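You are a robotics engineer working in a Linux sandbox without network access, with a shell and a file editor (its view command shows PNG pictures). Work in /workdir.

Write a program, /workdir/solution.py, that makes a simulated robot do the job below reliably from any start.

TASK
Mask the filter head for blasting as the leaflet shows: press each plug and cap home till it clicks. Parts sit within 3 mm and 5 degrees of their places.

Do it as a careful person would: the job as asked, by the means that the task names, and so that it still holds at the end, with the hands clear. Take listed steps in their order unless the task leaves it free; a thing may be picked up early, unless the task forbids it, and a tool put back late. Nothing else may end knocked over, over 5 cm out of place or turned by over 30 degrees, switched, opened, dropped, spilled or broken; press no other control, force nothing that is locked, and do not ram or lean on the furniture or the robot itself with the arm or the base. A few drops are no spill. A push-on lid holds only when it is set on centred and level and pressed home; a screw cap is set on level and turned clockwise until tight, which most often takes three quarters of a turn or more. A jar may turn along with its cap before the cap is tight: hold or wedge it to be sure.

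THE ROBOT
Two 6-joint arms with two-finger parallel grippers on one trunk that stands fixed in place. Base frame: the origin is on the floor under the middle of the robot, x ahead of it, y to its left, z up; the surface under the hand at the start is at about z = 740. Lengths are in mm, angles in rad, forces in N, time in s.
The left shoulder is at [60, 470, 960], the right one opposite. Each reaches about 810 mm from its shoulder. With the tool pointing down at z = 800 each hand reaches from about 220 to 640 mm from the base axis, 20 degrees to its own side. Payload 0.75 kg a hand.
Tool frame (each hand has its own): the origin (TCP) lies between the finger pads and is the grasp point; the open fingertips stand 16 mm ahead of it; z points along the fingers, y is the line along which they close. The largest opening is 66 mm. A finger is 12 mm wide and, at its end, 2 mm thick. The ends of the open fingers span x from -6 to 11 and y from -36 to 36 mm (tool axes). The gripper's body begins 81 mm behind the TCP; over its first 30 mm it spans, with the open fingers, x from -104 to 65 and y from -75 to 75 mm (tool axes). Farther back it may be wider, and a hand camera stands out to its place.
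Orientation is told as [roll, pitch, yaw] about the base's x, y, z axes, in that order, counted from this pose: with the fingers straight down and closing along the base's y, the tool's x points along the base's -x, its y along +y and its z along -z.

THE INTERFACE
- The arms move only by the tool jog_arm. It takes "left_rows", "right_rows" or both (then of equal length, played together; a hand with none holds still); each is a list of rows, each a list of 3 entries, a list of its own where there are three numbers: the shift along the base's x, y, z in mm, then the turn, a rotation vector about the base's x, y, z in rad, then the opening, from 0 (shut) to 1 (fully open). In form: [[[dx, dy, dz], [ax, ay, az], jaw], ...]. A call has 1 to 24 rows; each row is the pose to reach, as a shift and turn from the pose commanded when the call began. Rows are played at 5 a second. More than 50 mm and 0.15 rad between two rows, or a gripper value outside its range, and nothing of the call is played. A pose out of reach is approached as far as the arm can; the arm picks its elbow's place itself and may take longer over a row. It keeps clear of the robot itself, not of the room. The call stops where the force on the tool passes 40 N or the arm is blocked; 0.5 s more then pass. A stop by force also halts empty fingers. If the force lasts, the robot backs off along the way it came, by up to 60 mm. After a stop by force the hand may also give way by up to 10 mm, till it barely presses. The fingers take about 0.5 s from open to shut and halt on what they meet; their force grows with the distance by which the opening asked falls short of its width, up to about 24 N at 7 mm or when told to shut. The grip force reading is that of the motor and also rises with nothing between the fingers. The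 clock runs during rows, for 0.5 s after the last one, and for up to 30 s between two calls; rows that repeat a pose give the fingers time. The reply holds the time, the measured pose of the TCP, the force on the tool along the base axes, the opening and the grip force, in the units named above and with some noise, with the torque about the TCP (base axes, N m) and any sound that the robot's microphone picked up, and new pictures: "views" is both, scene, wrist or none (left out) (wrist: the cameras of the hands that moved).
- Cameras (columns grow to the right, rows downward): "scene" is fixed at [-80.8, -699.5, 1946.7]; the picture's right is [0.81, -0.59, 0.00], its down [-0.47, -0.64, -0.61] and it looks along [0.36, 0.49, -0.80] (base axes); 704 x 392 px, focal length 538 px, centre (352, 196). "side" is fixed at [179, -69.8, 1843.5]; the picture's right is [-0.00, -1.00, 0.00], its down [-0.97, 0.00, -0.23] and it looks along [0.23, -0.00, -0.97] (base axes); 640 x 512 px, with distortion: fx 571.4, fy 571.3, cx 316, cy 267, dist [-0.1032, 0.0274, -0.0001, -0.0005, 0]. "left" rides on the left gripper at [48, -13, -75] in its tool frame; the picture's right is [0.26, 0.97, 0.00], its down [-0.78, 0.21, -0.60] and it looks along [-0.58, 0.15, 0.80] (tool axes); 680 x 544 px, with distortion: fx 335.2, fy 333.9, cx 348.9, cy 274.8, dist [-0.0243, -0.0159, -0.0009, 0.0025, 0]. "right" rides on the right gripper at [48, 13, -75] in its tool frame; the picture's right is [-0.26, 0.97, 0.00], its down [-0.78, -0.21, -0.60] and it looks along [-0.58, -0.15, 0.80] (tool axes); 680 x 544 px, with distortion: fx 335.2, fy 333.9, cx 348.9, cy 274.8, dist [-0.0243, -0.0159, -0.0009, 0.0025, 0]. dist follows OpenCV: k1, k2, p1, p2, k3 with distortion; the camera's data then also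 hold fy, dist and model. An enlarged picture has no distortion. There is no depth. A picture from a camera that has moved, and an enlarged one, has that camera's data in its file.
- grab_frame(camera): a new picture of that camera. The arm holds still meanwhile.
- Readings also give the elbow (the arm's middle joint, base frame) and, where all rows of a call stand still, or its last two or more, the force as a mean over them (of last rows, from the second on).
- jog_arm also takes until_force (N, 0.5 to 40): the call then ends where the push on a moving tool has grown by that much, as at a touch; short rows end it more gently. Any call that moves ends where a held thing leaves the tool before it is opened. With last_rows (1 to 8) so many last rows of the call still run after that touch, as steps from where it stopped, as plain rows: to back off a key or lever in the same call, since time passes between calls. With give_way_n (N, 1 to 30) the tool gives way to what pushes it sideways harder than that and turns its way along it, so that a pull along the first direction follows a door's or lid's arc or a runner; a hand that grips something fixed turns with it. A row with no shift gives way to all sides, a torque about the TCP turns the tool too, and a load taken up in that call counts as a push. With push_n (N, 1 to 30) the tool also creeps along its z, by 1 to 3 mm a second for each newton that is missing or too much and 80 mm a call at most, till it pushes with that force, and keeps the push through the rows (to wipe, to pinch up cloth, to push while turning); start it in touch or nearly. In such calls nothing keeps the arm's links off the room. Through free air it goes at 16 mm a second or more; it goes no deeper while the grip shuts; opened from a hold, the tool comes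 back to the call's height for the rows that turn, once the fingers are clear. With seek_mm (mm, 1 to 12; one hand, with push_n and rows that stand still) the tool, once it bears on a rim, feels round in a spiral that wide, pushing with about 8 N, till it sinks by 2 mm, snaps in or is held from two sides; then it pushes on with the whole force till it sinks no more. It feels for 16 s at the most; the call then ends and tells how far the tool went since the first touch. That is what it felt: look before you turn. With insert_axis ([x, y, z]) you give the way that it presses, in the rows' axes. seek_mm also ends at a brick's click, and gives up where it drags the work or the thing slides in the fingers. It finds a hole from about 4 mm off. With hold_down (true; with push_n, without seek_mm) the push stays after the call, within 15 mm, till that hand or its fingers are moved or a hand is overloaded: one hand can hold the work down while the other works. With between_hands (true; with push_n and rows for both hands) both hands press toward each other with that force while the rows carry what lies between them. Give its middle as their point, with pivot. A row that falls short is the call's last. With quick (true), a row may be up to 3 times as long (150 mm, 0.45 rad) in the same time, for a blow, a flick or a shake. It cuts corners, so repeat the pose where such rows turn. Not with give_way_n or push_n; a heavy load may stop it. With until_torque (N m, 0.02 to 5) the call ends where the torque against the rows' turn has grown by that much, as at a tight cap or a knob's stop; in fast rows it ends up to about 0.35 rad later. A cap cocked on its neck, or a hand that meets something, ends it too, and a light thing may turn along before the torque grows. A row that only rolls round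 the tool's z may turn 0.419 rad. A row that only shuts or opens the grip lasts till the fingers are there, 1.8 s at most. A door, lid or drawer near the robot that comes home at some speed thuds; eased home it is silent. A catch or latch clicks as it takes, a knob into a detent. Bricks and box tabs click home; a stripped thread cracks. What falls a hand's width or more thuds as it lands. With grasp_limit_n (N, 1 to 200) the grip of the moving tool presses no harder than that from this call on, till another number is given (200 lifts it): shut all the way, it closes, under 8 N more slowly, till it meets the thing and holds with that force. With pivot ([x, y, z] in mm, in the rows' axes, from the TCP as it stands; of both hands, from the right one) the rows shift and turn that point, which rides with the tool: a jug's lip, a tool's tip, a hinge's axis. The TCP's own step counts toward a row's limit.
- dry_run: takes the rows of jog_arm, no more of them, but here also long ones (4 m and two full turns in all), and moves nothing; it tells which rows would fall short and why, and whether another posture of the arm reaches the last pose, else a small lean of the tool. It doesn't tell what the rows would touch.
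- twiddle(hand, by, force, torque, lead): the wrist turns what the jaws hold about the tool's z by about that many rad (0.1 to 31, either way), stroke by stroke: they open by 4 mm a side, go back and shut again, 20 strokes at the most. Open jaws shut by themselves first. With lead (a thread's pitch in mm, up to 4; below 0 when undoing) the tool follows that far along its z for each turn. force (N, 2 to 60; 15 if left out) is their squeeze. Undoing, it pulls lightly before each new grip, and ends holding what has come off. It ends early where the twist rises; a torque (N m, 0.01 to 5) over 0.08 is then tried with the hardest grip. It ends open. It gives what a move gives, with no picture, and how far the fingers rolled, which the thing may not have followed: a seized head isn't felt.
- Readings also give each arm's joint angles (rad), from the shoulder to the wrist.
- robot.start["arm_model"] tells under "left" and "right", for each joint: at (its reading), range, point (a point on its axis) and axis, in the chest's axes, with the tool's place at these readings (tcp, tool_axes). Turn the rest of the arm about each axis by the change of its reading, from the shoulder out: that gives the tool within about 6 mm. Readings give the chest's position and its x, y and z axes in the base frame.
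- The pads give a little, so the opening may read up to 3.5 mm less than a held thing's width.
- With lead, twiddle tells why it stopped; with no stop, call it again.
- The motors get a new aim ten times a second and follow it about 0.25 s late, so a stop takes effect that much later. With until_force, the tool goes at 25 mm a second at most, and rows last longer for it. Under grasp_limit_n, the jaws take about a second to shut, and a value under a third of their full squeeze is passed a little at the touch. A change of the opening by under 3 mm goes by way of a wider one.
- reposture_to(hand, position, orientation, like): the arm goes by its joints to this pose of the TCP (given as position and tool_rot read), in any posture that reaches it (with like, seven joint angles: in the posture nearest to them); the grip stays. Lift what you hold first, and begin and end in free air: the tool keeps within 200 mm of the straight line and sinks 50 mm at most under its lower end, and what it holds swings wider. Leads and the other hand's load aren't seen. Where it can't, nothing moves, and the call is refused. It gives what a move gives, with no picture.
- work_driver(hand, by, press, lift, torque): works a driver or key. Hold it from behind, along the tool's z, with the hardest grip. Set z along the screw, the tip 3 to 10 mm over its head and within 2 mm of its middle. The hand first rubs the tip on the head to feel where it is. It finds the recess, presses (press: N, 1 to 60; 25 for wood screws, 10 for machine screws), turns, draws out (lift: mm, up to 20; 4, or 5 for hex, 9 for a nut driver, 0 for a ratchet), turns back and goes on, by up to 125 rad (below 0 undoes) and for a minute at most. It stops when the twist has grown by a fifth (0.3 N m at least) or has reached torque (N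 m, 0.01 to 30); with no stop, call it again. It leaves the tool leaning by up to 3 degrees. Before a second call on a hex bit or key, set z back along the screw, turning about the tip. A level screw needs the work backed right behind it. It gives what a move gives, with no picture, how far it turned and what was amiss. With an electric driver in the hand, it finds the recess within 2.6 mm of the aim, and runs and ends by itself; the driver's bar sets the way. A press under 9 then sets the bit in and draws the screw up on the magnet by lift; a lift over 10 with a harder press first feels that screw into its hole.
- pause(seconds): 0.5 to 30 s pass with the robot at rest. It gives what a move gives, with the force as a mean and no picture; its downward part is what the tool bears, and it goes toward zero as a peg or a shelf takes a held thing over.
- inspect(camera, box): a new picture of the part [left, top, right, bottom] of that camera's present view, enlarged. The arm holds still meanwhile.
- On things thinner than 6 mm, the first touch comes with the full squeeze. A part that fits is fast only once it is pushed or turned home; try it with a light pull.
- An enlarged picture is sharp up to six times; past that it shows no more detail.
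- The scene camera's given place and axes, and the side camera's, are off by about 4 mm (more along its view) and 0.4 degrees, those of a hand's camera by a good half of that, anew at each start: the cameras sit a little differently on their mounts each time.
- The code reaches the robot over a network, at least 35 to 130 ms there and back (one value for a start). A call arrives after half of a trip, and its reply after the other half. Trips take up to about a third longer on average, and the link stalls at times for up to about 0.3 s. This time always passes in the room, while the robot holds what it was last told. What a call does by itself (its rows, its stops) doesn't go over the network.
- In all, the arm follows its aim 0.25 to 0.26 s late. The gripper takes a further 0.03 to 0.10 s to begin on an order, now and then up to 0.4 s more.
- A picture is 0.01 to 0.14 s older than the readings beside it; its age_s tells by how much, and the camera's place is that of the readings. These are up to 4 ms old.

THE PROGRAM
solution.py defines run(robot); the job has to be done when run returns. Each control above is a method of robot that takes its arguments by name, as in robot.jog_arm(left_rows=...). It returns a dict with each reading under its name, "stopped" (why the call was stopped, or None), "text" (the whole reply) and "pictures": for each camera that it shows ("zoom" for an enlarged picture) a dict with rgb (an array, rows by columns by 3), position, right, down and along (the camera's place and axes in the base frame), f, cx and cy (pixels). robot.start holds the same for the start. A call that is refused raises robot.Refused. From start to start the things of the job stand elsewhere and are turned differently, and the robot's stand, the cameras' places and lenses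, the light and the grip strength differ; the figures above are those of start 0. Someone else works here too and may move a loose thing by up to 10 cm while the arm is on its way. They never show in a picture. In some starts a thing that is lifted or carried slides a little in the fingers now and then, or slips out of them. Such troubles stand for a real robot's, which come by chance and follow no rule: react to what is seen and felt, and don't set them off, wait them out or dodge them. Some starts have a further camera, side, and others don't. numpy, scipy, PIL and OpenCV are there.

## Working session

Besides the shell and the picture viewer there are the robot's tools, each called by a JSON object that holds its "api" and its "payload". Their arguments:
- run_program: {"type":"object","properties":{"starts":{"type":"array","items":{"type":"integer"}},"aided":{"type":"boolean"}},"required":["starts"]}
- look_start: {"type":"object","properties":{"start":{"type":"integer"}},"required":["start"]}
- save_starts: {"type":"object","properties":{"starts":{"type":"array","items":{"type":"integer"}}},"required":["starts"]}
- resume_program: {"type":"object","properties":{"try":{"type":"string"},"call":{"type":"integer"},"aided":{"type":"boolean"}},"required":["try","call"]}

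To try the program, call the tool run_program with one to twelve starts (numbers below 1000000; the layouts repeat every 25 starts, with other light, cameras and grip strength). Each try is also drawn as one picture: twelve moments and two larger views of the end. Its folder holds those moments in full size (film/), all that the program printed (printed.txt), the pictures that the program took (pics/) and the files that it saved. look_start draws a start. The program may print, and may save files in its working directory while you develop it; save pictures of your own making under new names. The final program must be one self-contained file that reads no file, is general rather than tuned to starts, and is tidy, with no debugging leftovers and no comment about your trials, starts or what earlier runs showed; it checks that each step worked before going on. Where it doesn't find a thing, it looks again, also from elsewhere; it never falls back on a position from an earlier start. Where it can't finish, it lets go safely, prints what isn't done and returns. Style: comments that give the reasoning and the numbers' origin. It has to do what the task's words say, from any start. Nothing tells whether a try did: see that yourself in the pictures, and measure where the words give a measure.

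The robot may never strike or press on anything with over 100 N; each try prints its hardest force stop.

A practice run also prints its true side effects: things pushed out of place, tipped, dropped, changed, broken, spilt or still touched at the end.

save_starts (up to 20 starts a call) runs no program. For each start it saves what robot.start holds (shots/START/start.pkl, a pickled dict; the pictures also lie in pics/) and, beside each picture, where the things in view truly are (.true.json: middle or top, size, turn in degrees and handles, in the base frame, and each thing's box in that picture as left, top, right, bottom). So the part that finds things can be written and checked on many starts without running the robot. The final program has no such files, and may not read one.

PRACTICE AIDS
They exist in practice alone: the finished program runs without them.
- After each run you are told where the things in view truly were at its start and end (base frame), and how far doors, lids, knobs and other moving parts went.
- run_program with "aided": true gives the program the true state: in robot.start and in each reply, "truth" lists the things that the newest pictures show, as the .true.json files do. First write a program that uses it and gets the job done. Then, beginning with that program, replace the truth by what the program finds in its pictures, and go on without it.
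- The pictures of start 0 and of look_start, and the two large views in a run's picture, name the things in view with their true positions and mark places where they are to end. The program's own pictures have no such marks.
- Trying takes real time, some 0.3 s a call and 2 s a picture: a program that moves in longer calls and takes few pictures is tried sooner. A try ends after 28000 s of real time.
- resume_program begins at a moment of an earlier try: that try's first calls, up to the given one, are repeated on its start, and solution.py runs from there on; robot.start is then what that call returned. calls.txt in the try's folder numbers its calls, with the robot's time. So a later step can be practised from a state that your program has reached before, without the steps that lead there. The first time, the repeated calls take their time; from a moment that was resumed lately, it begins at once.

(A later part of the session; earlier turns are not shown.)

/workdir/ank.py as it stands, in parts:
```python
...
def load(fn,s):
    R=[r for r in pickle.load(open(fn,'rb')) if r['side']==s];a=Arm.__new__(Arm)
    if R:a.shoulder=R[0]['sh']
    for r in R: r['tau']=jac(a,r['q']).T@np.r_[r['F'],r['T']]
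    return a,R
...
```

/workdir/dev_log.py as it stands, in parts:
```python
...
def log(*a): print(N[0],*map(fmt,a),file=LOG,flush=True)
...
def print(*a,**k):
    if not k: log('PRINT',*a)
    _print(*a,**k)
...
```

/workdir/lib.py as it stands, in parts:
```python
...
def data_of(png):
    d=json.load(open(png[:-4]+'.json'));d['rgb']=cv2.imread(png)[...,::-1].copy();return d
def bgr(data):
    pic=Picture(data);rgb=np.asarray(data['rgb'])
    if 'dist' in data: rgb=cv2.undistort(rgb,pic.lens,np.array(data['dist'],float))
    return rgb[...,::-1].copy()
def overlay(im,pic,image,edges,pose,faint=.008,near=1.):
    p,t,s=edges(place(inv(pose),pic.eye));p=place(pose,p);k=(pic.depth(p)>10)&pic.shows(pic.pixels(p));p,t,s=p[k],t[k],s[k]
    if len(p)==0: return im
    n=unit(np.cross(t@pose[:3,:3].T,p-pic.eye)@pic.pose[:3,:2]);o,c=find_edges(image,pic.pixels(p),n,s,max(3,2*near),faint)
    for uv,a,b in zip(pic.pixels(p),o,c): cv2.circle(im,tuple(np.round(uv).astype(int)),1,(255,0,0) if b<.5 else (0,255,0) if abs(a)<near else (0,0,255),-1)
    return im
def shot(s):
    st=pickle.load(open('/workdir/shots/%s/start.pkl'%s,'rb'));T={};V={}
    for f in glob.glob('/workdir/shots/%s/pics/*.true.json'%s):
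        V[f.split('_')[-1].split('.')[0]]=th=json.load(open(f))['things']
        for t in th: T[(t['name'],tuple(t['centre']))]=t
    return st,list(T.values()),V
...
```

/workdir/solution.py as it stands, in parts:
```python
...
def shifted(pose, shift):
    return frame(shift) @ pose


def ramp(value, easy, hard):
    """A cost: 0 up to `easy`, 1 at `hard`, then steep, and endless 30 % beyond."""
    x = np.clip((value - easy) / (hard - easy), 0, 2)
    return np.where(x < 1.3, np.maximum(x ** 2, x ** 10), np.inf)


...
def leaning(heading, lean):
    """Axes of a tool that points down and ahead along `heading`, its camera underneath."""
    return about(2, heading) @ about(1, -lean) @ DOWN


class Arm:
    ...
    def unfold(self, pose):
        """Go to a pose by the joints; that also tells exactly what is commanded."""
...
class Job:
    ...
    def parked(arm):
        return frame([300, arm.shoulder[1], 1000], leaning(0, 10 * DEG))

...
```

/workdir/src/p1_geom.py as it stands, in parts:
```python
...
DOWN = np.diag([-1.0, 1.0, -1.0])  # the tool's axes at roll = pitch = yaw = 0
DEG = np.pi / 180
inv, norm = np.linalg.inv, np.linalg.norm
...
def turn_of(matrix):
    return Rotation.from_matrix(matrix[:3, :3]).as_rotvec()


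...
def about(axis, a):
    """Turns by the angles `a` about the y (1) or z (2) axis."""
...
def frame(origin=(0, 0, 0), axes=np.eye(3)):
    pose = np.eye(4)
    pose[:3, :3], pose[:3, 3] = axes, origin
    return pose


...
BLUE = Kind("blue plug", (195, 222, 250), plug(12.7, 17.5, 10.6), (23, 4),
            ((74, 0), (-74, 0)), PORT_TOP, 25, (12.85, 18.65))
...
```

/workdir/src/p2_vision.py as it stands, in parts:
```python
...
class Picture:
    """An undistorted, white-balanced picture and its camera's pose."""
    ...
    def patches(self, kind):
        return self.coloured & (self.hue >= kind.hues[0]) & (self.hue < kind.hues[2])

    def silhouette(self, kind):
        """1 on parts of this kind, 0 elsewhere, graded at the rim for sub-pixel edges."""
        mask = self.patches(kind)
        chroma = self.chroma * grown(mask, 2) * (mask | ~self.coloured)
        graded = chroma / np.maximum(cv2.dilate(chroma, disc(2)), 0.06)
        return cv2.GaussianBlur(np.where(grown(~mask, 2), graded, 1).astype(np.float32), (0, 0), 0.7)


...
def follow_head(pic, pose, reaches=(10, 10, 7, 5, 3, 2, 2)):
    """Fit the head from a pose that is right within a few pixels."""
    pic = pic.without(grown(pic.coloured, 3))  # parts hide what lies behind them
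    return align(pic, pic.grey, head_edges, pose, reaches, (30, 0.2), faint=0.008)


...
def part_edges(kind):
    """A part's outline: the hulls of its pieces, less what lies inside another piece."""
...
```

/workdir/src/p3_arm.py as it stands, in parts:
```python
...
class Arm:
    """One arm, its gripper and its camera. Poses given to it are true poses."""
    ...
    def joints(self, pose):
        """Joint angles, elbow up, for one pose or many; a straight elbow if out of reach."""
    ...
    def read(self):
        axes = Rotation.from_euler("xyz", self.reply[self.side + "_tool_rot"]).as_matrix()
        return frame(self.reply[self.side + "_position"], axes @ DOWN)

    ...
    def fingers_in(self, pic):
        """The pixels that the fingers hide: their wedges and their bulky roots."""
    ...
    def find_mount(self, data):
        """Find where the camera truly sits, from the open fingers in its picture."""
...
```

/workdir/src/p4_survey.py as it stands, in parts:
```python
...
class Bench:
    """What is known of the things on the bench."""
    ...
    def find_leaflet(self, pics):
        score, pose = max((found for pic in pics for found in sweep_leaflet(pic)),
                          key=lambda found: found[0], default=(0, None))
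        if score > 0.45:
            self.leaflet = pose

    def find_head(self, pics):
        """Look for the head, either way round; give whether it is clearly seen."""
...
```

```bash
cd /workdir && cut -c1-330 runs/017_start3/log.txt | head -150; ls runs/017_start3 runs/017_start3/pics | head -80
```

```text
2 > advance yellow spigot cap
4   find_head = True Fit<493.0 -148.9 733.6 t1.6> 964 0.85
4   survey = None head <493.6 -148.9 740.0 t0.0> block <476.0 132.0 740.0 t0.0> leaf <696.0 -240.0 740.0 t0.0> (y<439.6 -468.8 740.0 t0.0> b<771.3 -615.3 740.0 t0.0> b<618.3 -12.5 740.0 t0.0> b<498.2 300.5 740.0 t0.0> g<630.1 45.4 740.0 t0.0> g<625.3 -119.6 740.0 t0.0> g<325.6 -45.7 740.0 t0.0> o<328.1 -131.2 740.0 t0.0> o<337.8
4   route = Move 0.6 right <439.9 -468.6 763.5 t165.0> q[-0.1 0.4 2.1 0.5 0.4 -1.2] -> (0, 0) <493.6 -148.9 766.0 t0.0>
6   follow_part = Fit<441.4 -473.0 738.4 t2.2> 158 0.93
6   route = Move 0.1 right <436.8 -466.9 763.4 t165.0> q[-0.1 0.4 2.1 0.5 0.5 -1.4] -> (0, 0) <493.6 -148.9 766.0 t0.0>
6 > pick y<436.8 -467.2 740.0 t0.5> <436.8 -466.9 763.4 t165.0>
8   alight = [ 1.3 -1.3 0.7]
9   follow_part = Fit<437.6 -465.8 740.5 t0.6> 161 0.93
10   alight = [-0.6 0.7 -0.2]
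14   follow_part = Fit<436.0 -466.0 810.0 t0.6> 122 0.92
14   see_load = None <5.9 -0.2 22.5 t165.3> 45.4
14 > fit (0 0)
16   see_head = True Fit<490.0 -147.0 739.9 t1.3> 304 0.91
18   alight = [-1.7 -1. -3.1]
19   see_head = True Fit<488.0 -142.9 739.7 t0.1> 252 0.88
19   follow_part = Fit<486.6 -144.1 783.2 t0.8> 115 0.87
20   alight = [1.2 1.1 2.4]
21   alight = [-1.6 -0.4 -1. ]
22   alight = [ 0.8 0.3 -0. ]
29   press = None 26.0 True 6
32   see_head = True Fit<487.9 -142.9 740.2 t0.0> 434 0.93
32   follow_part = Fit<488.5 -142.9 765.0 t0.1> 148 0.85
32 > advance blue plug
32   route = Move 1.2 left <497.5 304.5 774.8 t145.0> q[-0.1 0.6 1.8 -0.9 0.7 2. ] -> (-74, 0) <489.0 -68.9 765.0 t0.0>
35   follow_part = Fit<510.2 299.2 745.3 t0.8> 110 0.88
35   route = Move 0.6 left <504.0 300.0 775.0 t145.0> q[-0.6 0.6 1.8 1. 0.7 -1.9] -> (-74, 0) <489.0 -68.9 765.0 t0.0>
35 > pick b<507.4 302.0 740.1 t0.1> <504.0 300.0 775.0 t145.0>
38   alight = [-0.1 0.3 -0.2]
39   follow_part = Fit<506.0 302.2 739.4 t0.2> 1 0.01
39 PRINT blue plug: it has moved
39 > recover
43   find_head = True Fit<493.1 -148.9 733.3 t1.4> 852 0.87
43   survey = None head <493.6 -148.9 740.0 t0.0> block <476.0 132.0 740.0 t0.0> leaf <696.0 -240.0 740.0 t0.0> (b<507.4 302.0 740.1 t0.1> b<771.2 -615.3 740.0 t0.0> b<618.3 -12.5 740.0 t0.0> g<630.1 45.5 740.0 t0.0> g<625.3 -119.6 740.0 t0.0> g<325.7 -45.7 740.0 t0.0> o<328.1 -131.3 740.0 t0.0> o<338.0 -181.7 740.0 t0.0> r<587.
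43 > advance blue plug
43   route = Move 2.7 right <765.3 -614.3 774.0 t135.0> q[-0.2 1.2 0.8 0.1 0.4 -0.1] -> (-74, 0) <493.6 -74.9 765.0 t0.0>
46 PRINT blue plug: it isn't where it was seen
46 > recover
51   find_head = True Fit<493.1 -148.9 733.3 t1.4> 852 0.87
51   survey = None head <493.6 -148.9 740.0 t0.0> block <476.0 132.0 740.0 t0.0> leaf <696.0 -240.0 740.0 t0.0> (b<507.4 302.0 740.1 t0.1> b<618.3 -12.5 740.0 t0.0> g<630.0 45.5 740.0 t0.0> g<625.3 -119.6 740.0 t0.0> g<325.7 -45.6 740.0 t0.0> o<328.1 -131.3 740.0 t0.0> o<337.9 -181.6 740.0 t0.0> r<587.0 -402.3 740.0 t0.0> r<554.
51 > advance blue plug
51   route = Move 3.0 right <614.4 -17.1 774.0 t135.0> q[ 0.6 1.2 0.8 0.4 0.4 -0.5] -> (74, 0) <493.7 -222.9 765.0 t0.0>
54   follow_part = Fit<615.8 -1.6 738.4 t0.9> 106 0.83
54   route = Move 3.2 right <610.5 -4.2 773.0 t130.6> q[ 0.8 1.2 0.8 -0.6 0.4 0.7] -> (74, 0) <493.7 -222.9 765.0 t0.0>
54 > pick b<616.4 -1.2 739.5 t0.8> <610.5 -4.2 773.0 t130.6>
56   alight = [-1.5 -0.1 -3.4]
57   follow_part = Fit<615.7 -2.9 740.8 t0.9> 88 0.66
58   alight = [-0.6 -0.8 -1.9]
62   follow_part = Fit<616.0 -4.6 813.8 t0.6> 78 0.86
62   see_load = None <19.5 -0.3 26.7 t129.6> 20.5
62 > fit (74 0)
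65   see_head = True Fit<488.7 -142.5 740.1 t0.5> 503 0.82
67   alight = [-0.8 -2.1 -3.1]
68   see_head = True Fit<489.9 -141.5 740.2 t0.1> 344 0.71
68   follow_part = Fit<488.7 -217.7 775.1 t1.2> 64 0.76
69   follow_part = Fit<488.4 -217.4 775.2 t0.4> 73 0.88
69   see_load = None <21.0 -0.4 28.8 t130.4> 20.5
70   alight = [-1.3 1.3 -1. ]
71   alight = [-0.1 -0.8 0.1]
75   press = None 25.2 True 4
78   see_head = True Fit<489.3 -141.5 740.3 t0.2> 484 0.77
78   follow_part = Fit<488.8 -214.4 764.6 t1.8> 59 0.48
78 > advance blue plug
78   route = Move 1.1 left <504.0 300.0 775.0 t145.0> q[-0.6 0.6 1.8 1. 0.7 -1.9] -> (-74, 0) <488.9 -67.2 764.9 t0.2>
82   follow_part = Fit<497.7 320.4 730.4 t3.6> 112 0.90
82   route = Move 0.6 left <507.7 317.0 774.8 t146.1> q[-0.5 0.6 1.9 1. 0.6 -1.9] -> (-74, 0) <488.9 -67.2 764.9 t0.2>
82 > pick b<510.4 319.0 739.9 t1.3> <507.7 317.0 774.8 t146.1>
84   alight = [ 0.7 -2. -0.1]
85   follow_part = Fit<509.6 317.7 741.1 t1.4> 101 0.77
86   alight = [-0.5 -0.8 0.3]
90   follow_part = Fit<509.3 317.4 810.0 t0.9> 79 0.89
90   see_load = None <14.3 -0.0 31.1 t145.6> 20.6
90 > fit (-74 0)
92   see_head = True Fit<507.8 -139.2 740.5 t0.5> 472 0.94
94   alight = [-2.7 0.2 -4. ]
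95   see_head = True Fit<509.5 -140.3 740.1 t0.4> 265 0.81
95   follow_part = Fit<507.2 -67.5 776.9 t1.0> 65 0.74
96   alight = [ 0.4 -0.5 0.3]
101   press = None 24.6 True 4
104   see_head = True Fit<510.1 -141.2 740.3 t0.1> 472 0.92
104   follow_part = Fit<511.8 -68.6 763.8 t0.9> 92 0.72
104 > advance green plug
104   route = Move 0.5 right <325.2 -46.3 775.5 t160.0> q[ 1. 0.6 1.7 -0.1 0.5 0.3] -> (-48, 54) <564.2 -93.1 765.1 t0.1>
108   follow_part = Fit<321.6 -37.5 734.5 t1.1> 95 0.85
108   route = Move 0.0 right <323.1 -35.1 772.7 t158.7> q[ 1. 0.6 1.7 0.1 0.4 -0.3] -> (-48, 54) <564.2 -93.1 765.1 t0.1>
108 > pick g<324.2 -33.8 737.3 t1.5> <323.1 -35.1 772.7 t158.7>
110   alight = [-1.1 0.3 -0.4]
111   follow_part = Fit<322.0 -35.7 739.6 t0.7> 103 0.87
112   alight = [-0.7 -1.1 -1.3]
113   alight = [0.6 0.7 1.1]
117   follow_part = Fit<320.6 -36.6 812.2 t1.1> 70 0.88
117   see_load = None <13.0 -0.4 33.4 t161.3> 14.5
117 > fit (-48 54)
119   see_head = True Fit<488.7 -139.0 742.6 t0.3> 159 0.90
121   alight = [-0.9 0.6 -2.4]
122   see_head = True Fit<489.6 -139.4 739.9 t0.4> 280 0.90
122   follow_part = Fit<542.0 -92.3 779.6 t1.0> 59 0.77
123   alight = [ 0.2 -0.1 1.4]
124   alight = [-0.5 -1.2 0.1]
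125   alight = [-0.2 -0.9 -0.9]
126   alight = [-0.4 0.9 -0.5]
130   press = None 24.8 True 4
133   see_head = True Fit<488.9 -140.1 740.0 t0.2> 271 0.89
133   follow_part = Fit<543.0 -92.8 764.9 t1.2> 85 0.79
133 > advance green plug
133   route = Move 1.1 right <628.0 -111.2 775.1 t150.0> q[ 0.6 1.1 0.8 -0.2 0.7 0.4] -> (0, 58) <546.5 -140.7 765.0 t0.1>
135   follow_part = Fit<627.1 -110.7 737.3 t0.4> 96 0.82
135   route = Move 1.3 right <625.0 -111.0 774.0 t150.0> q[ 0.6 1.1 0.9 -0.2 0.7 0.4] -> (0, 58) <546.5 -140.7 765.0 t0.1>
135 > pick g<627.8 -110.2 738.8 t0.3> <625.0 -111.0 774.0 t150.0>
137   alight = [-2.2 -0.7 -3.1]
138   follow_part = Fit<624.5 -111.1 741.3 t0.2> 104 0.84
139   alight = [-0.9 -1.6 -3.1]
140   alight = [1.2 1.9 4.4]
141   alight = [-0.5 0.8 1.7]
144 PRINT green plug: the fingers have missed it
144 > recover
149   find_head = True Fit<493.7 -149.0 731.7 t0.6> 612 0.86
149   survey = None head <493.9 -149.0 740.0 t0.0> block <476.0 132.0 740.0 t0.0> leaf <696.0 -240.0 740.0 t0.0> (g<624.4 -111.2 740.6 t0.3> g<630.1 45.6 740.0 t0.0> g<653.2 -52.9 740.0 t0.0> o<328.2 -131.2 740.0 t0.0> o<337.9 -181.6 740.0 t0.0> r<587.0 -402.3 740.0 t0.0> r<554.2 -317.3 740.0 t0.0> r<481.1 -310.2 740.0 t0.0> r<3
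149 > advance green plug
149   route = Move 4.2 right <648.8 -58.2 773.4 t130.0> q[ 0.5 1.2 0.8 0.7 0.4 -0.9] -> (48, 54) <548.0 -196.9 765.0 t0.0>
152   follow_part = Fit<642.0 -34.2 755.5 t102.8> 88 0.75
152   route = Move inf left <634.4 -31.8 758.7 t92.9> q[-0.8 1.7 0.2 2. 0.6 -2. ] -> (48, 54) <548.0 -196.9 765.0 t0.0>
152 PRINT green plug: no way to take it as it lies
152 > recover
157   find_head = True Fit<493.7 -149.0 731.8 t0.6> 612 0.86
157   survey = None head <493.9 -149.0 740.0 t0.0> block <476.0 132.0 740.0 t0.0> leaf <696.0 -240.0 740.0 t0.0> (g<624.4 -111.2 740.6 t0.3> g<642.0 -34.2 755.5 t102.8> g<630.1 45.5 740.0 t0.0> o<328.2 -131.2 740.0 t0.0> o<337.9 -181.6 740.0 t0.0> r<587.0 -402.4 740.0 t0.0> r<554.3 -317.3 740.0 t0.0> r<481.1 -310.2 740.0 t0.0> r
157 > advance green plug
157   route = Move 1.4 right <621.9 -112.5 775.7 t150.3> q[ 0.6 1. 0.9 -0.1 0.7 0.2] -> (0, 58) <551.9 -148.9 765.0 t0.0>
160 PRINT green plug: it isn't where it was seen
160 > recover
165   find_head = True Fit<493.7 -149.0 731.8 t0.6> 610 0.86
165   survey = None head <493.9 -149.0 740.0 t0.0> block <476.0 132.0 740.0 t0.0> leaf <696.0 -240.0 740.0 t0.0> (g<642.0 -34.2 755.5 t102.8> g<630.2 45.6 740.0 t0.0> o<328.2 -131.2 740.0 t0.0> o<337.9 -181.6 740.0 t0.0> r<587.0 -402.3 740.0 t0.0> r<554.2 -317.3 740.0 t0.0> r<481.1 -310.2 740.0 t0.0> r<359.6 -279.6 740.0 t0.0>)
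165 > advance green plug
165   route = Move 7.4 left <625.0 48.6 774.0 t135.0> q[-0.7 1.1 0.9 0.3 0.4 -0.4] -> None <250.0 -120.0 740.0 t0.0>
168   follow_part = Fit<653.2 55.0 737.1 t2.3> 98 0.79
168   route = Move 8.0 left <649.5 57.1 772.6 t132.1> q[-0.6 1.1 0.8 0.2 0.3 -0.2] -> None <250.0 -120.0 740.0 t0.0>
168 > pick g<654.4 54.2 739.0 t2.1> <649.5 57.1 772.6 t132.1>
170   alight = [-0.4 1.5 -2.3]
171   follow_part = Fit<649.4 57.0 741.8 t1.3> 107 0.81
172   alight = [-0.6 0.2 -1.3]
176   follow_part = Fit<651.7 55.6 817.6 t1.5> 99 0.82
176   see_load = None <18.5 -0.2 25.7 t132.0> 23.0
176 > set_down
178 PRINT green plug: something is in the hand's way
178 > recover
179 > set_down
181 Traceback (most recent call last):
  File "solution.py", line 1157, in run
    self.advance(kind)
    ~~~~~~~~~~~~^^^^^^
runs/017_start3:
calls.txt
film
film.png
log.txt
pics
pics.pkl
printed.txt
solution.py

runs/017_start3/pics:
000_left.json
000_left.png
000_right.json
000_right.png
000_scene.json
000_scene.png
000_side.json
000_side.png
003_scene.json
003_scene.png
004_side.json
004_side.png
007_right.json
007_right.png
010_zoom.json
010_zoom.png
016_zoom.json
016_zoom.png
019_right.json
019_right.png
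022_right.json
022_right.png
038_right.json
038_right.png
043_left.json
043_left.png
049_zoom.json
049_zoom.png
053_scene.json
053_scene.png
054_side.json
054_side.png
058_right.json
058_right.png
063_scene.json
063_scene.png
064_side.json
064_side.png
068_right.json
068_right.png
072_zoom.json
072_zoom.png
078_zoom.json
078_zoom.png
082_right.json
082_right.png
085_right.json
085_right.png
086_zoom.json
086_zoom.png
097_right.json
097_right.png
102_left.json
102_left.png
106_zoom.json
106_zoom.png
111_zoom.json
111_zoom.png
114_left.json
114_left.png
117_left.json
117_left.png
127_left.json
127_left.png
132_right.json
132_right.png
136_zoom.json
136_zoom.png
142_zoom.json
```

```bash
cd /workdir && sed -n 40,56p runs/017_start3/calls.txt | cut -c1-200; ls runs/017_start3/pics | grep png | tr '\n' ' '; cat mont.py
```

```text
40 73.3 s jog_arm
41 78.1 s jog_arm
42 78.2 s grab_frame
43 78.2 s grab_frame
44 86.2 s jog_arm
45 87.0 s jog_arm
46 87.7 s jog_arm
47 88.6 s jog_arm
48 94.0 s jog_arm
49 94.8 s jog_arm
50 94.8 s grab_frame
51 94.9 s grab_frame
52 102.9 s jog_arm
53 104.2 s jog_arm
54 105.0 s jog_arm
55 109.1 s jog_arm
56 111.0 s jog_arm
000_left.png 000_right.png 000_scene.png 000_side.png 003_scene.png 004_side.png 007_right.png 010_zoom.png 016_zoom.png 019_right.png 022_right.png 038_right.png 043_left.png 049_zoom.png 053_scene.png 054_side.png 058_right.png 063_scene.png 064_side.png 068_right.png 072_zoom.png 078_zoom.png 082_right.png 085_right.png 086_zoom.png 097_right.png 102_left.png 106_zoom.png 111_zoom.png 114_left.png 117_left.png 127_left.png 132_right.png 136_zoom.png 142_zoom.png 145_right.png 148_right.png 160_right.png 162_right.png 166_zoom.png 177_scene.png 178_side.png 181_right.png 186_scene.png 187_side.png 190_right.png 195_scene.png 196_side.png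 199_left.png 202_zoom.png 208_zoom.png import sys, cv2, numpy as np
def mont(files,out,cols=3,w=640,h=512):
    ims=[]
    for f in files:
        im=cv2.imread(f) if isinstance(f,str) else f
        s=min(w/im.shape[1],h/im.shape[0]); im=cv2.resize(im,None,fx=s,fy=s,interpolation=cv2.INTER_AREA if s<1 else cv2.INTER_CUBIC)[:h,:w]
        c=np.zeros((h,w,3),np.uint8); c[:im.shape[0],:im.shape[1]]=im
        if isinstance(f,str): cv2.putText(c,f.split('/')[-1],(3,14),0,0.45,(0,255,255),1)
        ims.append(c)
    while len(ims)%cols: ims.append(np.zeros((h,w,3),np.uint8))
    cv2.imwrite(out,np.vstack([np.hstack(ims[i:i+cols]) for i in range(0,len(ims),cols)]))
if __name__=='__main__':
    w=int(sys.argv[3]); mont(sys.argv[4:],sys.argv[1],int(sys.argv[2]),w,int(w*.8))
```

```bash
cd /workdir && P=runs/017_start3/pics; python3 mont.py v/a.png 3 500 $P/043_left.png $P/049_zoom.png $P/162_right.png $P/166_zoom.png $P/181_right.png $P/208_zoom.png; cat $P/049_zoom.json | head -c 900
```

```text
{"position": [440.8, 246.7, 832.2], "right": [-0.6834, 0.7136, -0.1538], "down": [0.1448, 0.339, 0.9295], "along": [0.7155, 0.613, -0.335], "f": 679.0, "cx": 326.8, "cy": 575.3, "age_s": 0.031}
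```

View /workdir/v/a.png

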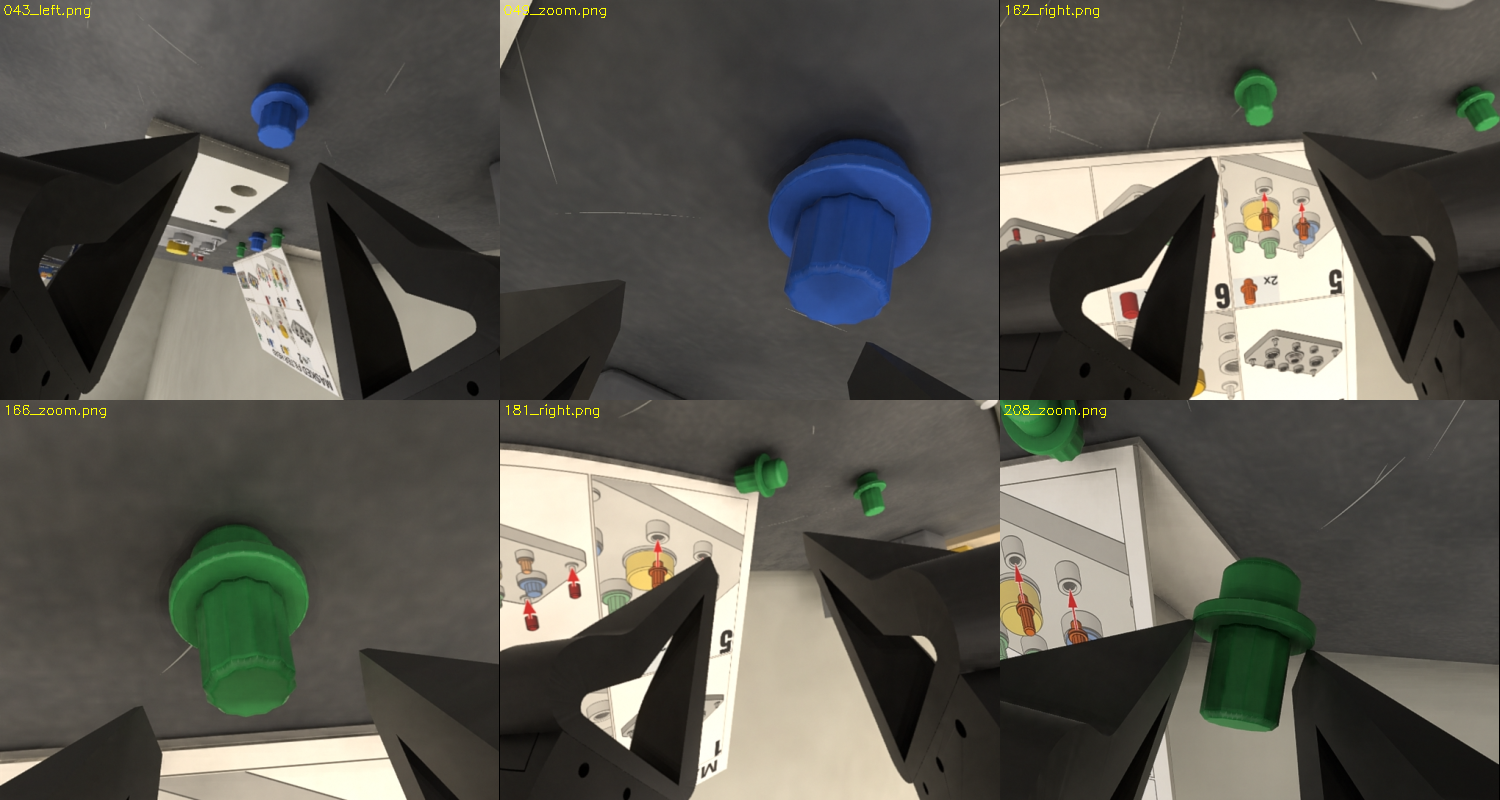

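```bash
cd /workdir && cat > t7.py <<'EOF'
from lib import *
d=data_of('runs/017_start3/pics/049_zoom.png');pic=Picture(d)
P=pickle.load(open('runs/017_start3/pics.pkl','rb'));e=[p for p in P if p[0]==39][0]
pic.pose=e[2]
print(pic.coloured.mean(),pic.patches(BLUE).mean())
pose=frame([507.4,302.0,740.1])
im=bgr(d);overlay(im,pic,pic.silhouette(BLUE),part_edges(BLUE),pose)
cv2.imwrite('v/a.png',im)
for n in (35,39,82,85):
    e=[p for p in P if p[0]==n][0];print(n,e[2][:3,3],e[3][:3,3])
EOF
python3 t7.py; grep -n "blue" runs/017_start3/printed.txt | head
```

```text
0.11177819751753913 0.11177819751753913
35 [463.6 415.5 862.1] [489.7 338.9 829.1]
39 [441.3 249.1 827.2] [503.9 300.3 794. ]
82 [411.5 232.7 862.5] [473.9 284.2 829.4]
85 [444.2 266.4 828.6] [508.3 315.  794.3]
1:blue plug: it has moved
2:blue plug: it isn't where it was seen
```

View /workdir/v/a.png

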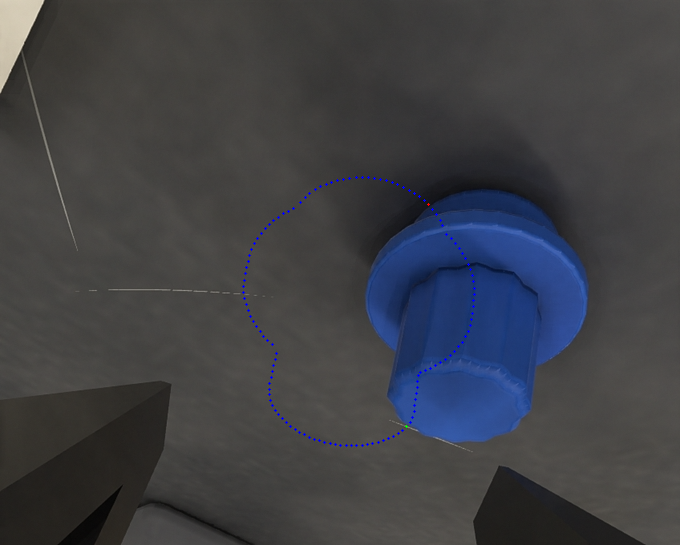

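```bash
cd /workdir && cut -c1-200 runs/017_start0/log.txt | awk '$1>=262' | grep -v survey | head -150
```

```text
262   alight = [1.3 1.1 0.7]
263   follow_part = Fit<426.1 -248.7 741.1 t0.3> 120 0.90
264   alight = [0.6 1.4 0.3]
265   alight = [ 0.7 -0.2 0.3]
269   follow_part = Fit<427.2 -250.7 810.5 t0.7> 71 0.89
269   see_load = None <7.9 -0.3 26.1 t159.8> 15.3
269 > fit (102 58)
271   see_head = True Fit<456.7 -2.7 741.9 t0.2> 198 0.91
273   alight = [-0.1 1.3 1. ]
274   see_head = True Fit<456.5 -3.7 740.8 t0.1> 152 0.94
274   follow_part = Fit<347.4 -45.2 790.0 t1.7> 59 0.87
275   alight = [ 1. -0.3 0.1]
276   alight = [-0.1 0.5 -0.2]
282   press = None 24.1 True 6
285   see_head = True Fit<456.3 -3.8 739.8 t0.2> 247 0.94
285   follow_part = Fit<348.5 -46.1 763.4 t0.3> 107 0.81
285 > advance red stud cap
285   route = Move 0.0 right <465.9 -521.9 767.5 t160.0> q[-0.2 0.5 2.1 0.6 0.4 -1.3] -> (-102, 58) <549.5 -75.3 764.7 t0.1>
288   follow_part = Fit<485.7 -515.6 737.2 t2.5> 121 0.90
288   route = Move 0.0 right <489.3 -515.5 766.1 t162.2> q[-0.2 0.5 2. 0.5 0.5 -1.1] -> (-102, 58) <549.5 -75.3 764.7 t0.1>
288 > pick r<489.1 -515.6 738.7 t2.2> <489.3 -515.5 766.1 t162.2>
290   alight = [1.3 0.2 0.3]
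291   follow_part = Fit<485.3 -516.5 740.7 t0.3> 120 0.89
292   alight = [2.4 0.4 1. ]
293   alight = [-0.6 -0.6 -0.2]
297   follow_part = Fit<485.0 -516.2 811.0 t0.6> 67 0.90
297   see_load = None <6.5 -0.2 26.0 t160.5> 15.0
297 > fit (-102 58)
299   see_head = True Fit<455.6 -9.2 740.6 t0.4> 185 0.92
301   alight = [-0.3 1.3 -0.5]
302   see_head = True Fit<456.1 -9.4 739.7 t0.2> 90 0.86
302   follow_part = Fit<549.5 -79.8 788.1 t0.8> 62 0.83
303   alight = [0.4 0.3 0.2]
309   press = None 25.1 True 6
312   see_head = True Fit<456.0 -9.9 740.5 t0.1> 140 0.91
312   follow_part = Fit<549.9 -80.8 763.6 t1.9> 105 0.79
312 > advance red stud cap
312   route = Move 1.5 right <516.0 -148.4 766.4 t140.0> q[ 0.4 0.9 1.3 0.9 1. -1.9] -> (-102, -58) <565.0 33.8 765.0 t0.1>
315   follow_part = Fit<523.9 -128.4 739.7 t2.9> 109 0.79
315   route = Move 1.4 right <523.3 -132.4 766.3 t142.4> q[ 0.4 0.9 1.3 0.9 0.8 -1.7] -> (-102, -58) <565.0 33.8 765.0 t0.1>
315 > pick r<523.9 -128.4 739.7 t2.9> <523.3 -132.4 766.3 t142.4>
317   alight = [ 0.2 -0.3 -0.6]
318   follow_part = Fit<524.0 -130.3 741.0 t1.5> 127 0.89
319   alight = [ 0.4 0.4 -1.1]
323   follow_part = Fit<525.1 -131.2 813.0 t1.7> 71 0.89
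323   see_load = None <11.3 -0.2 21.9 t140.3> 15.2
323 > fit (-102 -58)
325   see_head = False Fit<457.1 -10.3 739.9 t0.4> 77 0.96
328   find_head = True Fit<517.4 241.8 748.0 t3.0> 294 0.26
330   see_head = True Fit<457.3 -10.0 739.4 t0.4> 80 0.96
332   alight = [-0.5 0.2 -1.8]
333   see_head = False Fit<456.3 -9.8 739.4 t0.3> 58 0.88
335   see_head = False Fit<456.1 -9.8 740.0 t0.2> 79 0.97
338   find_head = True Fit<520.8 246.5 741.8 t2.9> 300 0.26
340   see_head = True Fit<456.4 -9.2 740.2 t0.2> 81 0.97
342   alight = [0.3 0.1 0.9]
343   see_head = False Fit<456.1 -9.2 739.7 t0.3> 64 0.78
345   see_head = True Fit<456.2 -9.3 739.9 t0.3> 82 0.98
347   alight = [-0. -0.3 -1.9]
348   see_head = False Fit<456.5 -9.0 739.5 t0.2> 59 0.89
350   see_head = False Fit<456.6 -9.1 739.7 t0.1> 79 0.96
353   find_head = True Fit<510.6 235.0 757.8 t3.2> 305 0.27
355   see_head = True Fit<456.7 -8.5 739.8 t0.1> 80 0.96
357   alight = [-0.1 0.6 1.7]
358   see_head = False Fit<456.1 -9.1 739.8 t0.1> 78 0.91
360   see_head = False Fit<456.2 -8.8 739.9 t0.1> 79 0.95
363   find_head = True Fit<508.8 232.3 761.3 t3.3> 305 0.27
365   see_head = True Fit<456.7 -8.6 739.9 t0.1> 81 0.96
367   alight = [-1. 0.3 -2.3]
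368   see_head = False Fit<456.0 -8.8 739.7 t0.2> 59 0.88
370   see_head = False Fit<456.5 -8.9 740.0 t0.2> 78 0.96
373   find_head = True Fit<509.8 233.7 759.4 t3.2> 305 0.27
375   see_head = True Fit<456.6 -8.4 740.1 t0.1> 83 0.97
375 PRINT red stud cap: it doesn't enter its seat
375 > recover
376 > set_down
378   alight = [-0.6 -0.9 -2.8]
389   find_head = True Fit<508.5 232.4 761.2 t3.3> 304 0.27
389 > advance red stud cap
389   route = Move 1.2 left <252.1 154.1 768.6 t150.2> q[-0.8 0.5 2.2 -1. 0.6 2.2] -> (-102, -58) <563.3 24.1 765.0 t0.0>
391   follow_part = Fit<264.1 131.4 737.6 t1.9> 111 0.81
391   route = Move 0.5 left <266.3 131.7 765.8 t151.7> q[-0.8 0.5 2.1 -1. 0.5 2. ] -> (-102, -58) <563.3 24.1 765.0 t0.0>
391 > pick r<265.4 129.7 738.6 t1.8> <266.3 131.7 765.8 t151.7>
393   alight = [1.2 0.2 0.3]
394   follow_part = Fit<265.4 130.4 741.0 t0.9> 124 0.89
395   alight = [ 1.4 -0.1 0.3]
396   alight = [-0.1 0.8 -0.6]
400   follow_part = Fit<264.4 131.3 811.3 t1.0> 71 0.89
400   see_load = None <9.4 0.2 25.1 t150.3> 15.0
400 > fit (-102 -58)
402   see_head = True Fit<467.4 -12.5 740.3 t0.0> 201 0.94
404   alight = [-0.3 -0.1 -1.8]
405   see_head = True Fit<466.8 -12.5 739.8 t0.1> 131 0.93
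405   follow_part = Fit<576.5 30.1 786.4 t0.3> 70 0.88
406   alight = [-1.1 -0.2 0. ]
407   alight = [-0.3 0. 0.3]
413   press = None 24.9 True 6
416   see_head = True Fit<467.0 -12.3 740.2 t0.3> 122 0.90
416   follow_part = Fit<577.6 30.3 763.1 t1.8> 112 0.82
418 real s 878.0
```

```bash
cd /workdir && cat > t8.py <<'EOF'
from lib import *
class R: pass
run=sys.argv[1];s=int(run.split('start')[1])
st,T,V=shot(s);r=R();r.start=st
h=[t for t in T if 'head' in t['name']][0];print(h)
b=Bench();pics=[Picture(st['pictures'][k]) for k in('side','scene')];b.find_leaflet(pics);b.find_head([Picture(data_of(f)) for f in sorted(glob.glob(f'runs/{run}/pics/00[34]_*.png'))]);head=b.head.copy();head[:2,3]=h['centre'][:2]
print(np.degrees(turn_of(head)))
arms={k:Arm(r,k) for k in('left','right')}
m0={k:a.mount.copy() for k,a in arms.items()}
for k,a in arms.items(): a.find_mount(st['pictures'][k])
L=open(f'runs/{run}/log.txt').read().split('\n')
P={p[0]:p for p in pickle.load(open(f'runs/{run}/pics.pkl','rb'))}
files=[f for f in sorted(glob.glob(f'runs/{run}/pics/*.png')) if not f.split('/')[-1].startswith('000') and 'scene' not in f and 'side' not in f]
out=[]
for (n,p),f in zip(sorted(P.items()),files):
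    l=[x for x in L if x.startswith(f'{n} ') and 'see_head' in x]
    if not l: continue
    xyz=[float(v) for v in l[0].split('Fit<')[1].split()[:3]]
    d=data_of(f);pic=Picture(d);a=arms[p[1]];read=pic.pose@inv(m0[p[1]]);pic.pose=p[2]
    a.reply={p[1]+'_position':p[3][:3,3],p[1]+'_tool_rot':Rotation.from_matrix(p[3][:3,:3]@DOWN).as_euler('xyz'),p[1]+'_gripper_width':p[4]}
    pic.hidden|=a.fingers_in(pic)
    fit=max((follow_head(pic,frame(xyz,about(2,y)@head[:3,:3])) for y in np.arange(-.12,.13,.03)),key=lambda f:f.hits)
    if fit.hits<120: continue
    true=head@inv(fit.pose)@p[3]
    q=a.joints(read)
    out.append((p[1],q[3],n,q,(a.joints(true)-q)/DEG,(true-read)[:3,3],turn_of(inv(read)@true)/DEG,fit.hits))
for o in sorted(out,key=lambda o:o[:2]): print(o[0],o[2],o[3],'off',o[4],'d',o[5],'rot(tool)',o[6],int(o[7]))
EOF
python3 t8.py 017_start0; python3 t8.py 017_start3
```

```text
{'name': 'filter head', 'centre': [455.0, -17.0, 761.0], 'size': [244.0, 156.0, 43.0], 'yaw': 171.0, 'tilt': 0, 'foot_top_z': [740.0, 783.0], 'box': [98, 21, 275, 270]}
[  0.    0.  170.8]
left 210 [-0.5  0.9  1.1 -0.9  1.   1.8] off [-0.9  0.1 -0.   2.6 -0.2  1.1] d [-6.  -1.6 -6.5] rot(tool) [0.9 2.1 3. ] 282
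left 207 [-0.6  0.8  1.2 -0.9  1.   1.7] off [-0.9  0.2 -0.2  2.7 -0.   1. ] d [-5.5 -1.1 -6.4] rot(tool) [1.  2.2 3. ] 408
left 224 [-0.5  0.9  1.1 -0.9  1.   1.7] off [-0.9  0.1  0.   2.6 -0.2  1.1] d [-5.9 -1.2 -6.7] rot(tool) [0.9 2.2 3. ] 349
left 230 [-0.6  0.9  1.1 -0.9  1.   1.7] off [-0.8  0.2 -0.1  2.6 -0.1  1.1] d [-5.4 -1.1 -6.8] rot(tool) [1.  2.2 3. ] 337
left 48 [-0.9  0.7  1.3 -0.2  0.8  0.4] off [-1.   0.1 -0.2  2.8  0.   0.8] d [-2.4 -1.4 -1. ] rot(tool) [-1.5  0.7  3.7] 324
left 45 [-0.9  0.7  1.3 -0.2  0.8  0.4] off [-1.   0.1 -0.1  2.9 -0.1  0.7] d [-2.3 -1.2 -1.4] rot(tool) [-1.7  0.8  3.6] 429
left 56 [-0.9  0.7  1.3 -0.2  0.8  0.4] off [-1.   0.1 -0.2  3.   0.1  0.6] d [-2.5 -1.6 -1.1] rot(tool) [-1.7  0.8  3.6] 476
left 94 [-1.   0.9  0.9 -0.2  1.   0.4] off [-0.9  0.  -0.   2.6 -0.1  1. ] d [-2.1 -1.1 -0.9] rot(tool) [-1.7  0.8  3.2] 416
left 97 [-1.   0.9  0.9 -0.1  0.9  0.2] off [-0.9  0.1 -0.2  2.7  0.1  0.9] d [-2.4 -1.7 -0.8] rot(tool) [-1.8  0.4  3.4] 231
left 106 [-1.   0.9  0.9 -0.1  1.   0.2] off [-1.   0.1 -0.1  2.7 -0.1  0.8] d [-2.4 -1.7 -0.6] rot(tool) [-1.9  0.3  3.2] 278
left 81 [-0.8  1.   0.9 -0.   0.7 -0. ] off [-1.   0.1 -0.1  2.9 -0.1  0.8] d [-3.9 -4.3 -0.7] rot(tool) [-1.3 -0.1  3.8] 254
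left 68 [-0.8  0.9  0.9 -0.   0.7 -0. ] off [-1.   0.2 -0.2  2.9  0.   0.7] d [-3.8 -4.1 -0.8] rot(tool) [-1.3 -0.   3.8] 307
left 71 [-0.8  1.   0.9 -0.   0.7 -0. ] off [-1.  -0.   0.1  2.9 -0.2  0.8] d [-4.1 -3.9 -0.5] rot(tool) [-1.2 -0.1  3.9] 250
left 416 [-0.7  1.   0.8 -0.   0.8 -0.1] off [-1.1 -0.   0.2  3.2 -0.4  0.5] d [-3.1 -4.2  0.1] rot(tool) [-1.8 -0.4  3.7] 122
left 405 [-0.7  1.   0.9 -0.   0.8 -0.1] off [-1.  -0.   0.2  2.9 -0.4  0.8] d [-3.1 -4.1 -0.1] rot(tool) [-1.5 -0.3  3.7] 131
left 402 [-0.7  0.9  0.9 -0.   0.8 -0.1] off [-1.1 -0.   0.2  3.  -0.3  0.6] d [-3.2 -4.  -0.2] rot(tool) [-1.6 -0.3  3.7] 202
left 119 [-1.   0.9  0.9  0.1  0.8 -0.3] off [-1.1  0.1  0.   3.  -0.2  0.6] d [-3.6 -3.6  0.3] rot(tool) [-1.5 -0.7  3.6] 303
left 130 [-1.   0.9  0.9  0.1  0.8 -0.3] off [-1.1  0.2 -0.1  3.2 -0.2  0.4] d [-3.4 -3.9  0.1] rot(tool) [-1.5 -0.8  3.6] 222
left 122 [-1.   1.   0.9  0.1  0.7 -0.3] off [-1.1  0.1 -0.   3.2 -0.2  0.5] d [-3.6 -3.6 -0. ] rot(tool) [-1.5 -0.7  3.8] 166
left 142 [-1.   1.   0.8  0.3  0.8 -0.6] off [-1.1  0.1 -0.1  3.1 -0.1  0.5] d [-4.  -5.   1.5] rot(tool) [-1.1 -1.2  3.7] 234
left 158 [-1.   1.   0.8  0.3  0.7 -0.6] off [-1.1  0.3 -0.3  3.4 -0.   0.3] d [-3.9 -5.3  0.9] rot(tool) [-1.2 -1.3  3.7] 180
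left 164 [-1.   1.   0.8  0.3  0.7 -0.6] off [-1.2  0.3 -0.3  3.4 -0.   0.3] d [-4.  -5.5  0.9] rot(tool) [-1.2 -1.3  3.7] 185
left 145 [-1.   1.1  0.8  0.3  0.7 -0.6] off [-1.2  0.1  0.3  3.8 -0.6 -0.1] d [-4.2 -5.4  1. ] rot(tool) [-1.  -1.5  3.8] 155
right 271 [ 1.   0.5  1.7 -0.2  0.6  0.4] off [-0.3 -0.5  0.8  0.6 -0.8  0.1] d [-0.  -2.4  0.2] rot(tool) [-0.4 -0.2  0.9] 198
right 19 [ 0.9  0.8  1.1 -0.2  0.9  0.5] off [-0.4 -0.6  1.1  1.  -0.9 -0.2] d [-0.2 -2.1  0.4] rot(tool) [-0.8 -0.   0.8] 380
right 274 [ 1.   0.5  1.7 -0.2  0.6  0.4] off [-0.4 -0.4  0.8  0.8 -0.9 -0. ] d [ 0.7 -2.5 -0.1] rot(tool) [-0.5 -0.3  1. ] 153
right 31 [ 0.9  0.8  1.1 -0.2  0.9  0.5] off [-0.4 -0.6  1.1  1.  -0.8 -0.3] d [-0.2 -2.   0.5] rot(tool) [-0.8  0.   0.7] 499
right 16 [ 0.9  0.8  1.2 -0.2  0.9  0.5] off [-0.4 -0.5  0.9  1.1 -0.7 -0.3] d [-0.1 -1.7  0.6] rot(tool) [-0.8  0.1  0.7] 351
right 285 [ 1.   0.5  1.7 -0.2  0.6  0.4] off [-0.3 -0.4  0.8  0.7 -0.8  0.1] d [ 0.3 -2.   0.3] rot(tool) [-0.5 -0.2  1. ] 248
right 248 [ 1.1  0.9  1.1 -0.2  0.9  0.5] off [-0.4 -0.5  1.   1.1 -0.8 -0.4] d [ 0.5 -1.9  0.2] rot(tool) [-0.8  0.1  0.6] 130
right 258 [ 1.1  0.9  1.  -0.2  0.9  0.4] off [-0.4 -0.5  0.8  1.2 -0.6 -0.5] d [ 0.5 -1.8  0.3] rot(tool) [-0.8  0.2  0.6] 172
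right 299 [ 0.7  0.9  1.  -0.2  1.   0.4] off [-0.4 -0.8  1.3  0.9 -1.  -0.1] d [-0.4 -2.   1. ] rot(tool) [-0.8 -0.   0.7] 185
right 245 [ 1.1  0.8  1.  -0.2  1.   0.4] off [-0.5 -0.7  1.3  1.2 -1.  -0.5] d [ 0.  -2.2  0.6] rot(tool) [-1.   0.   0.6] 243
right 312 [ 0.7  0.9  1.  -0.2  1.   0.4] off [-0.4 -0.7  1.3  1.  -1.  -0.2] d [-0.2 -1.9  0.7] rot(tool) [-0.8 -0.1  0.7] 140
right 182 [ 1.   0.8  1.3 -0.1  0.5  0.1] off [-0.5 -0.6  1.3  0.9 -1.4 -0.1] d [ 2.1 -3.6  0.4] rot(tool) [-0.2 -0.6  1. ] 202
right 190 [ 1.   0.8  1.3 -0.1  0.5  0.1] off [-0.5 -0.5  1.2  0.7 -1.3 -0. ] d [ 2.1 -3.2  0.6] rot(tool) [-0.2 -0.6  1. ] 223
right 179 [ 0.9  0.8  1.2 -0.   0.5 -0. ] off [-0.5 -0.6  1.3  1.2 -1.3 -0.5] d [ 1.8 -3.4  0.8] rot(tool) [-0.3 -0.6  0.9] 232
{'name': 'filter head', 'centre': [495.0, -150.0, 761.0], 'size': [244.0, 156.0, 43.0], 'yaw': -90.0, 'tilt': 0, 'foot_top_z': [740.0, 783.0], 'box': [-17, 50, 272, 265]}
[ -0.  -0. -90.]
left 92 [-0.9  0.9  0.9 -0.1  0.7  0.2] off [-1.7 -0.3  0.9  4.1 -2.  -4.5] d [-6.7 -8.   0.4] rot(tool) [-1.9 -1.  -0. ] 472
left 104 [-0.9  1.1  0.7  0.   0.8 -0. ] off [-1.7 -0.4  1.   4.3 -1.9 -4.7] d [-6.5 -8.5  1.8] rot(tool) [-1.9 -1.5 -0.2] 473
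left 95 [-0.9  1.1  0.8  0.   0.8 -0.1] off [-1.7 -0.4  1.2  4.3 -2.2 -4.8] d [-6.7 -8.8  1.4] rot(tool) [-1.8 -1.7 -0.2] 267
right 19 [ 0.7  0.7  1.4 -0.2  0.8  0.6] off [-1.3 -0.2 -0.   2.9  0.6 -1.2] d [ 1.  -5.5  0.4] rot(tool) [-1.2  1.6  2.1] 252
right 32 [ 0.7  0.7  1.4 -0.2  0.9  0.6] off [-1.2 -0.2 -0.   2.8  0.6 -1. ] d [ 0.7 -5.3  0.2] rot(tool) [-1.2  1.6  2.1] 434
right 122 [ 0.7  0.9  1.  -0.2  1.   0.5] off [-1.2  0.  -0.4  2.9  0.9 -1. ] d [ 1.6 -5.4  0. ] rot(tool) [-1.4  1.7  1.8] 279
right 133 [ 0.7  0.9  1.  -0.2  1.   0.5] off [-1.2 -0.1 -0.3  2.9  0.8 -1. ] d [ 1.4 -5.2  0.1] rot(tool) [-1.5  1.6  1.8] 272
right 16 [ 0.7  0.6  1.4 -0.2  0.9  0.6] off [-1.3 -0.1 -0.2  2.9  0.8 -1.1] d [ 0.9 -5.2  0.3] rot(tool) [-1.2  1.6  2. ] 306
right 119 [ 0.6  0.9  0.9 -0.1  1.   0. ] off [-1.1 -0.5  0.6  2.8 -0.1 -0.9] d [ 1.1 -4.5  1. ] rot(tool) [-2.   0.2  1.6] 159
right 65 [ 0.2  0.9  1.2  0.8  1.5 -2.2] off [-1.1  0.7 -1.5  2.4  1.8  0.2] d [ 5.9 -2.   7.6] rot(tool) [ 1.2 -2.7  0.5] 505
right 78 [ 0.2  0.9  1.2  0.8  1.4 -2.2] off [-1.2  0.9 -1.7  2.4  2.1  0.2] d [ 6.4 -2.2  7.2] rot(tool) [ 1.1 -2.8  0.6] 485
right 68 [ 0.2  0.9  1.2  0.8  1.4 -2.2] off [-1.1  0.7 -1.6  2.2  1.9  0.3] d [ 6.5 -2.   7.4] rot(tool) [ 1.2 -2.6  0.7] 345
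```

```bash
cd /workdir
cat > exp_dry.py <<'EOF'

def run(robot):
    import pickle
    arms=[Arm(robot,s) for s in('left','right')]
    for a in arms: a.unfold(Job.parked(a))
    a=arms[0];out=[]
    for lean in (10,30,45):
      for y in (-200,-100,0,100,200):
        for x in (200,230,260,290,320):
            p=frame([x,y,775],leaning(np.arctan2(y-470,x-60),lean*DEG))
            if not np.isfinite(ramp(a.joints(p)[2],.85,.62)): continue
            r=robot.dry_run(left_rows=[[(q-a.aim)[:3,3].tolist(),turn_of(q@inv(a.aim)).tolist(),.5] for q in (shifted(p,[100,0,100]),p)])
            out.append((lean,y,x,p,{k:v for k,v in r.items() if k!='pictures'}))
    pickle.dump(out,open('dry.pkl','wb'))
EOF
cat src/p*.py exp_dry.py > solution.py
```

```text
(no output)
```

{"api": "run_program", "payload": {"starts": [3], "aided": true}}

```text
start 3: the program ran to its end; ended at 7 s after 69 calls; force stops 0; side effects: none; picture: runs/018_start3/film.png
truly, at the start (base frame, mm): filter head middle [495.0, -150.0, 761.0], turned -90.0 degrees; yellow spigot cap middle [442.0, -471.0, 750.0], turned 149.0 degrees; blue masking plug middle [623.0, -13.0, 756.0], turned 129.0 degrees; blue masking plug middle [502.0, 303.0, 756.0], turned 155.0 degrees; green masking plug middle [328.0, -46.0, 756.0], turned 152.0 degrees; green masking plug middle [634.0, 45.0, 756.0], turned -130.0 degrees; green masking plug middle [629.0, -121.0, 756.0], turned -167.0 degrees; orange masking plug middle [330.0, -132.0, 756.0], turned -113.0 degrees; orange masking plug middle [340.0, -183.0, 756.0], turned -18.0 degrees; red stud cap middle [483.0, -312.0, 752.0], turned 158.0 degrees; red stud cap middle [556.0, -319.0, 752.0], turned 2.0 degrees; red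 stud cap middle [589.0, -404.0, 752.0], turned 97.0 degrees; red stud cap middle [361.0, -281.0, 752.0], turned 28.0 degrees; plug block middle [486.0, 131.0, 749.0], turned -90.0 degrees
truly, at the end (base frame, mm): filter head middle [495.0, -150.0, 761.0], turned -90.0 degrees; yellow spigot cap middle [442.0, -471.0, 750.0], turned 149.0 degrees; blue masking plug middle [623.0, -13.0, 756.0], turned 129.0 degrees; blue masking plug middle [502.0, 303.0, 756.0], turned 155.0 degrees; green masking plug middle [328.0, -46.0, 756.0], turned 152.0 degrees; green masking plug middle [634.0, 45.0, 756.0], turned -130.0 degrees; green masking plug middle [629.0, -121.0, 756.0], turned -167.0 degrees; orange masking plug middle [330.0, -132.0, 756.0], turned -113.0 degrees; orange masking plug middle [340.0, -183.0, 756.0], turned -18.0 degrees; red stud cap middle [483.0, -312.0, 752.0], turned 158.0 degrees; red stud cap middle [556.0, -319.0, 752.0], turned 2.0 degrees; red stud cap middle [589.0, -404.0, 752.0], turned 97.0 degrees; red stud cap middle [361.0, -281.0, 752.0], turned 28.0 degrees
```

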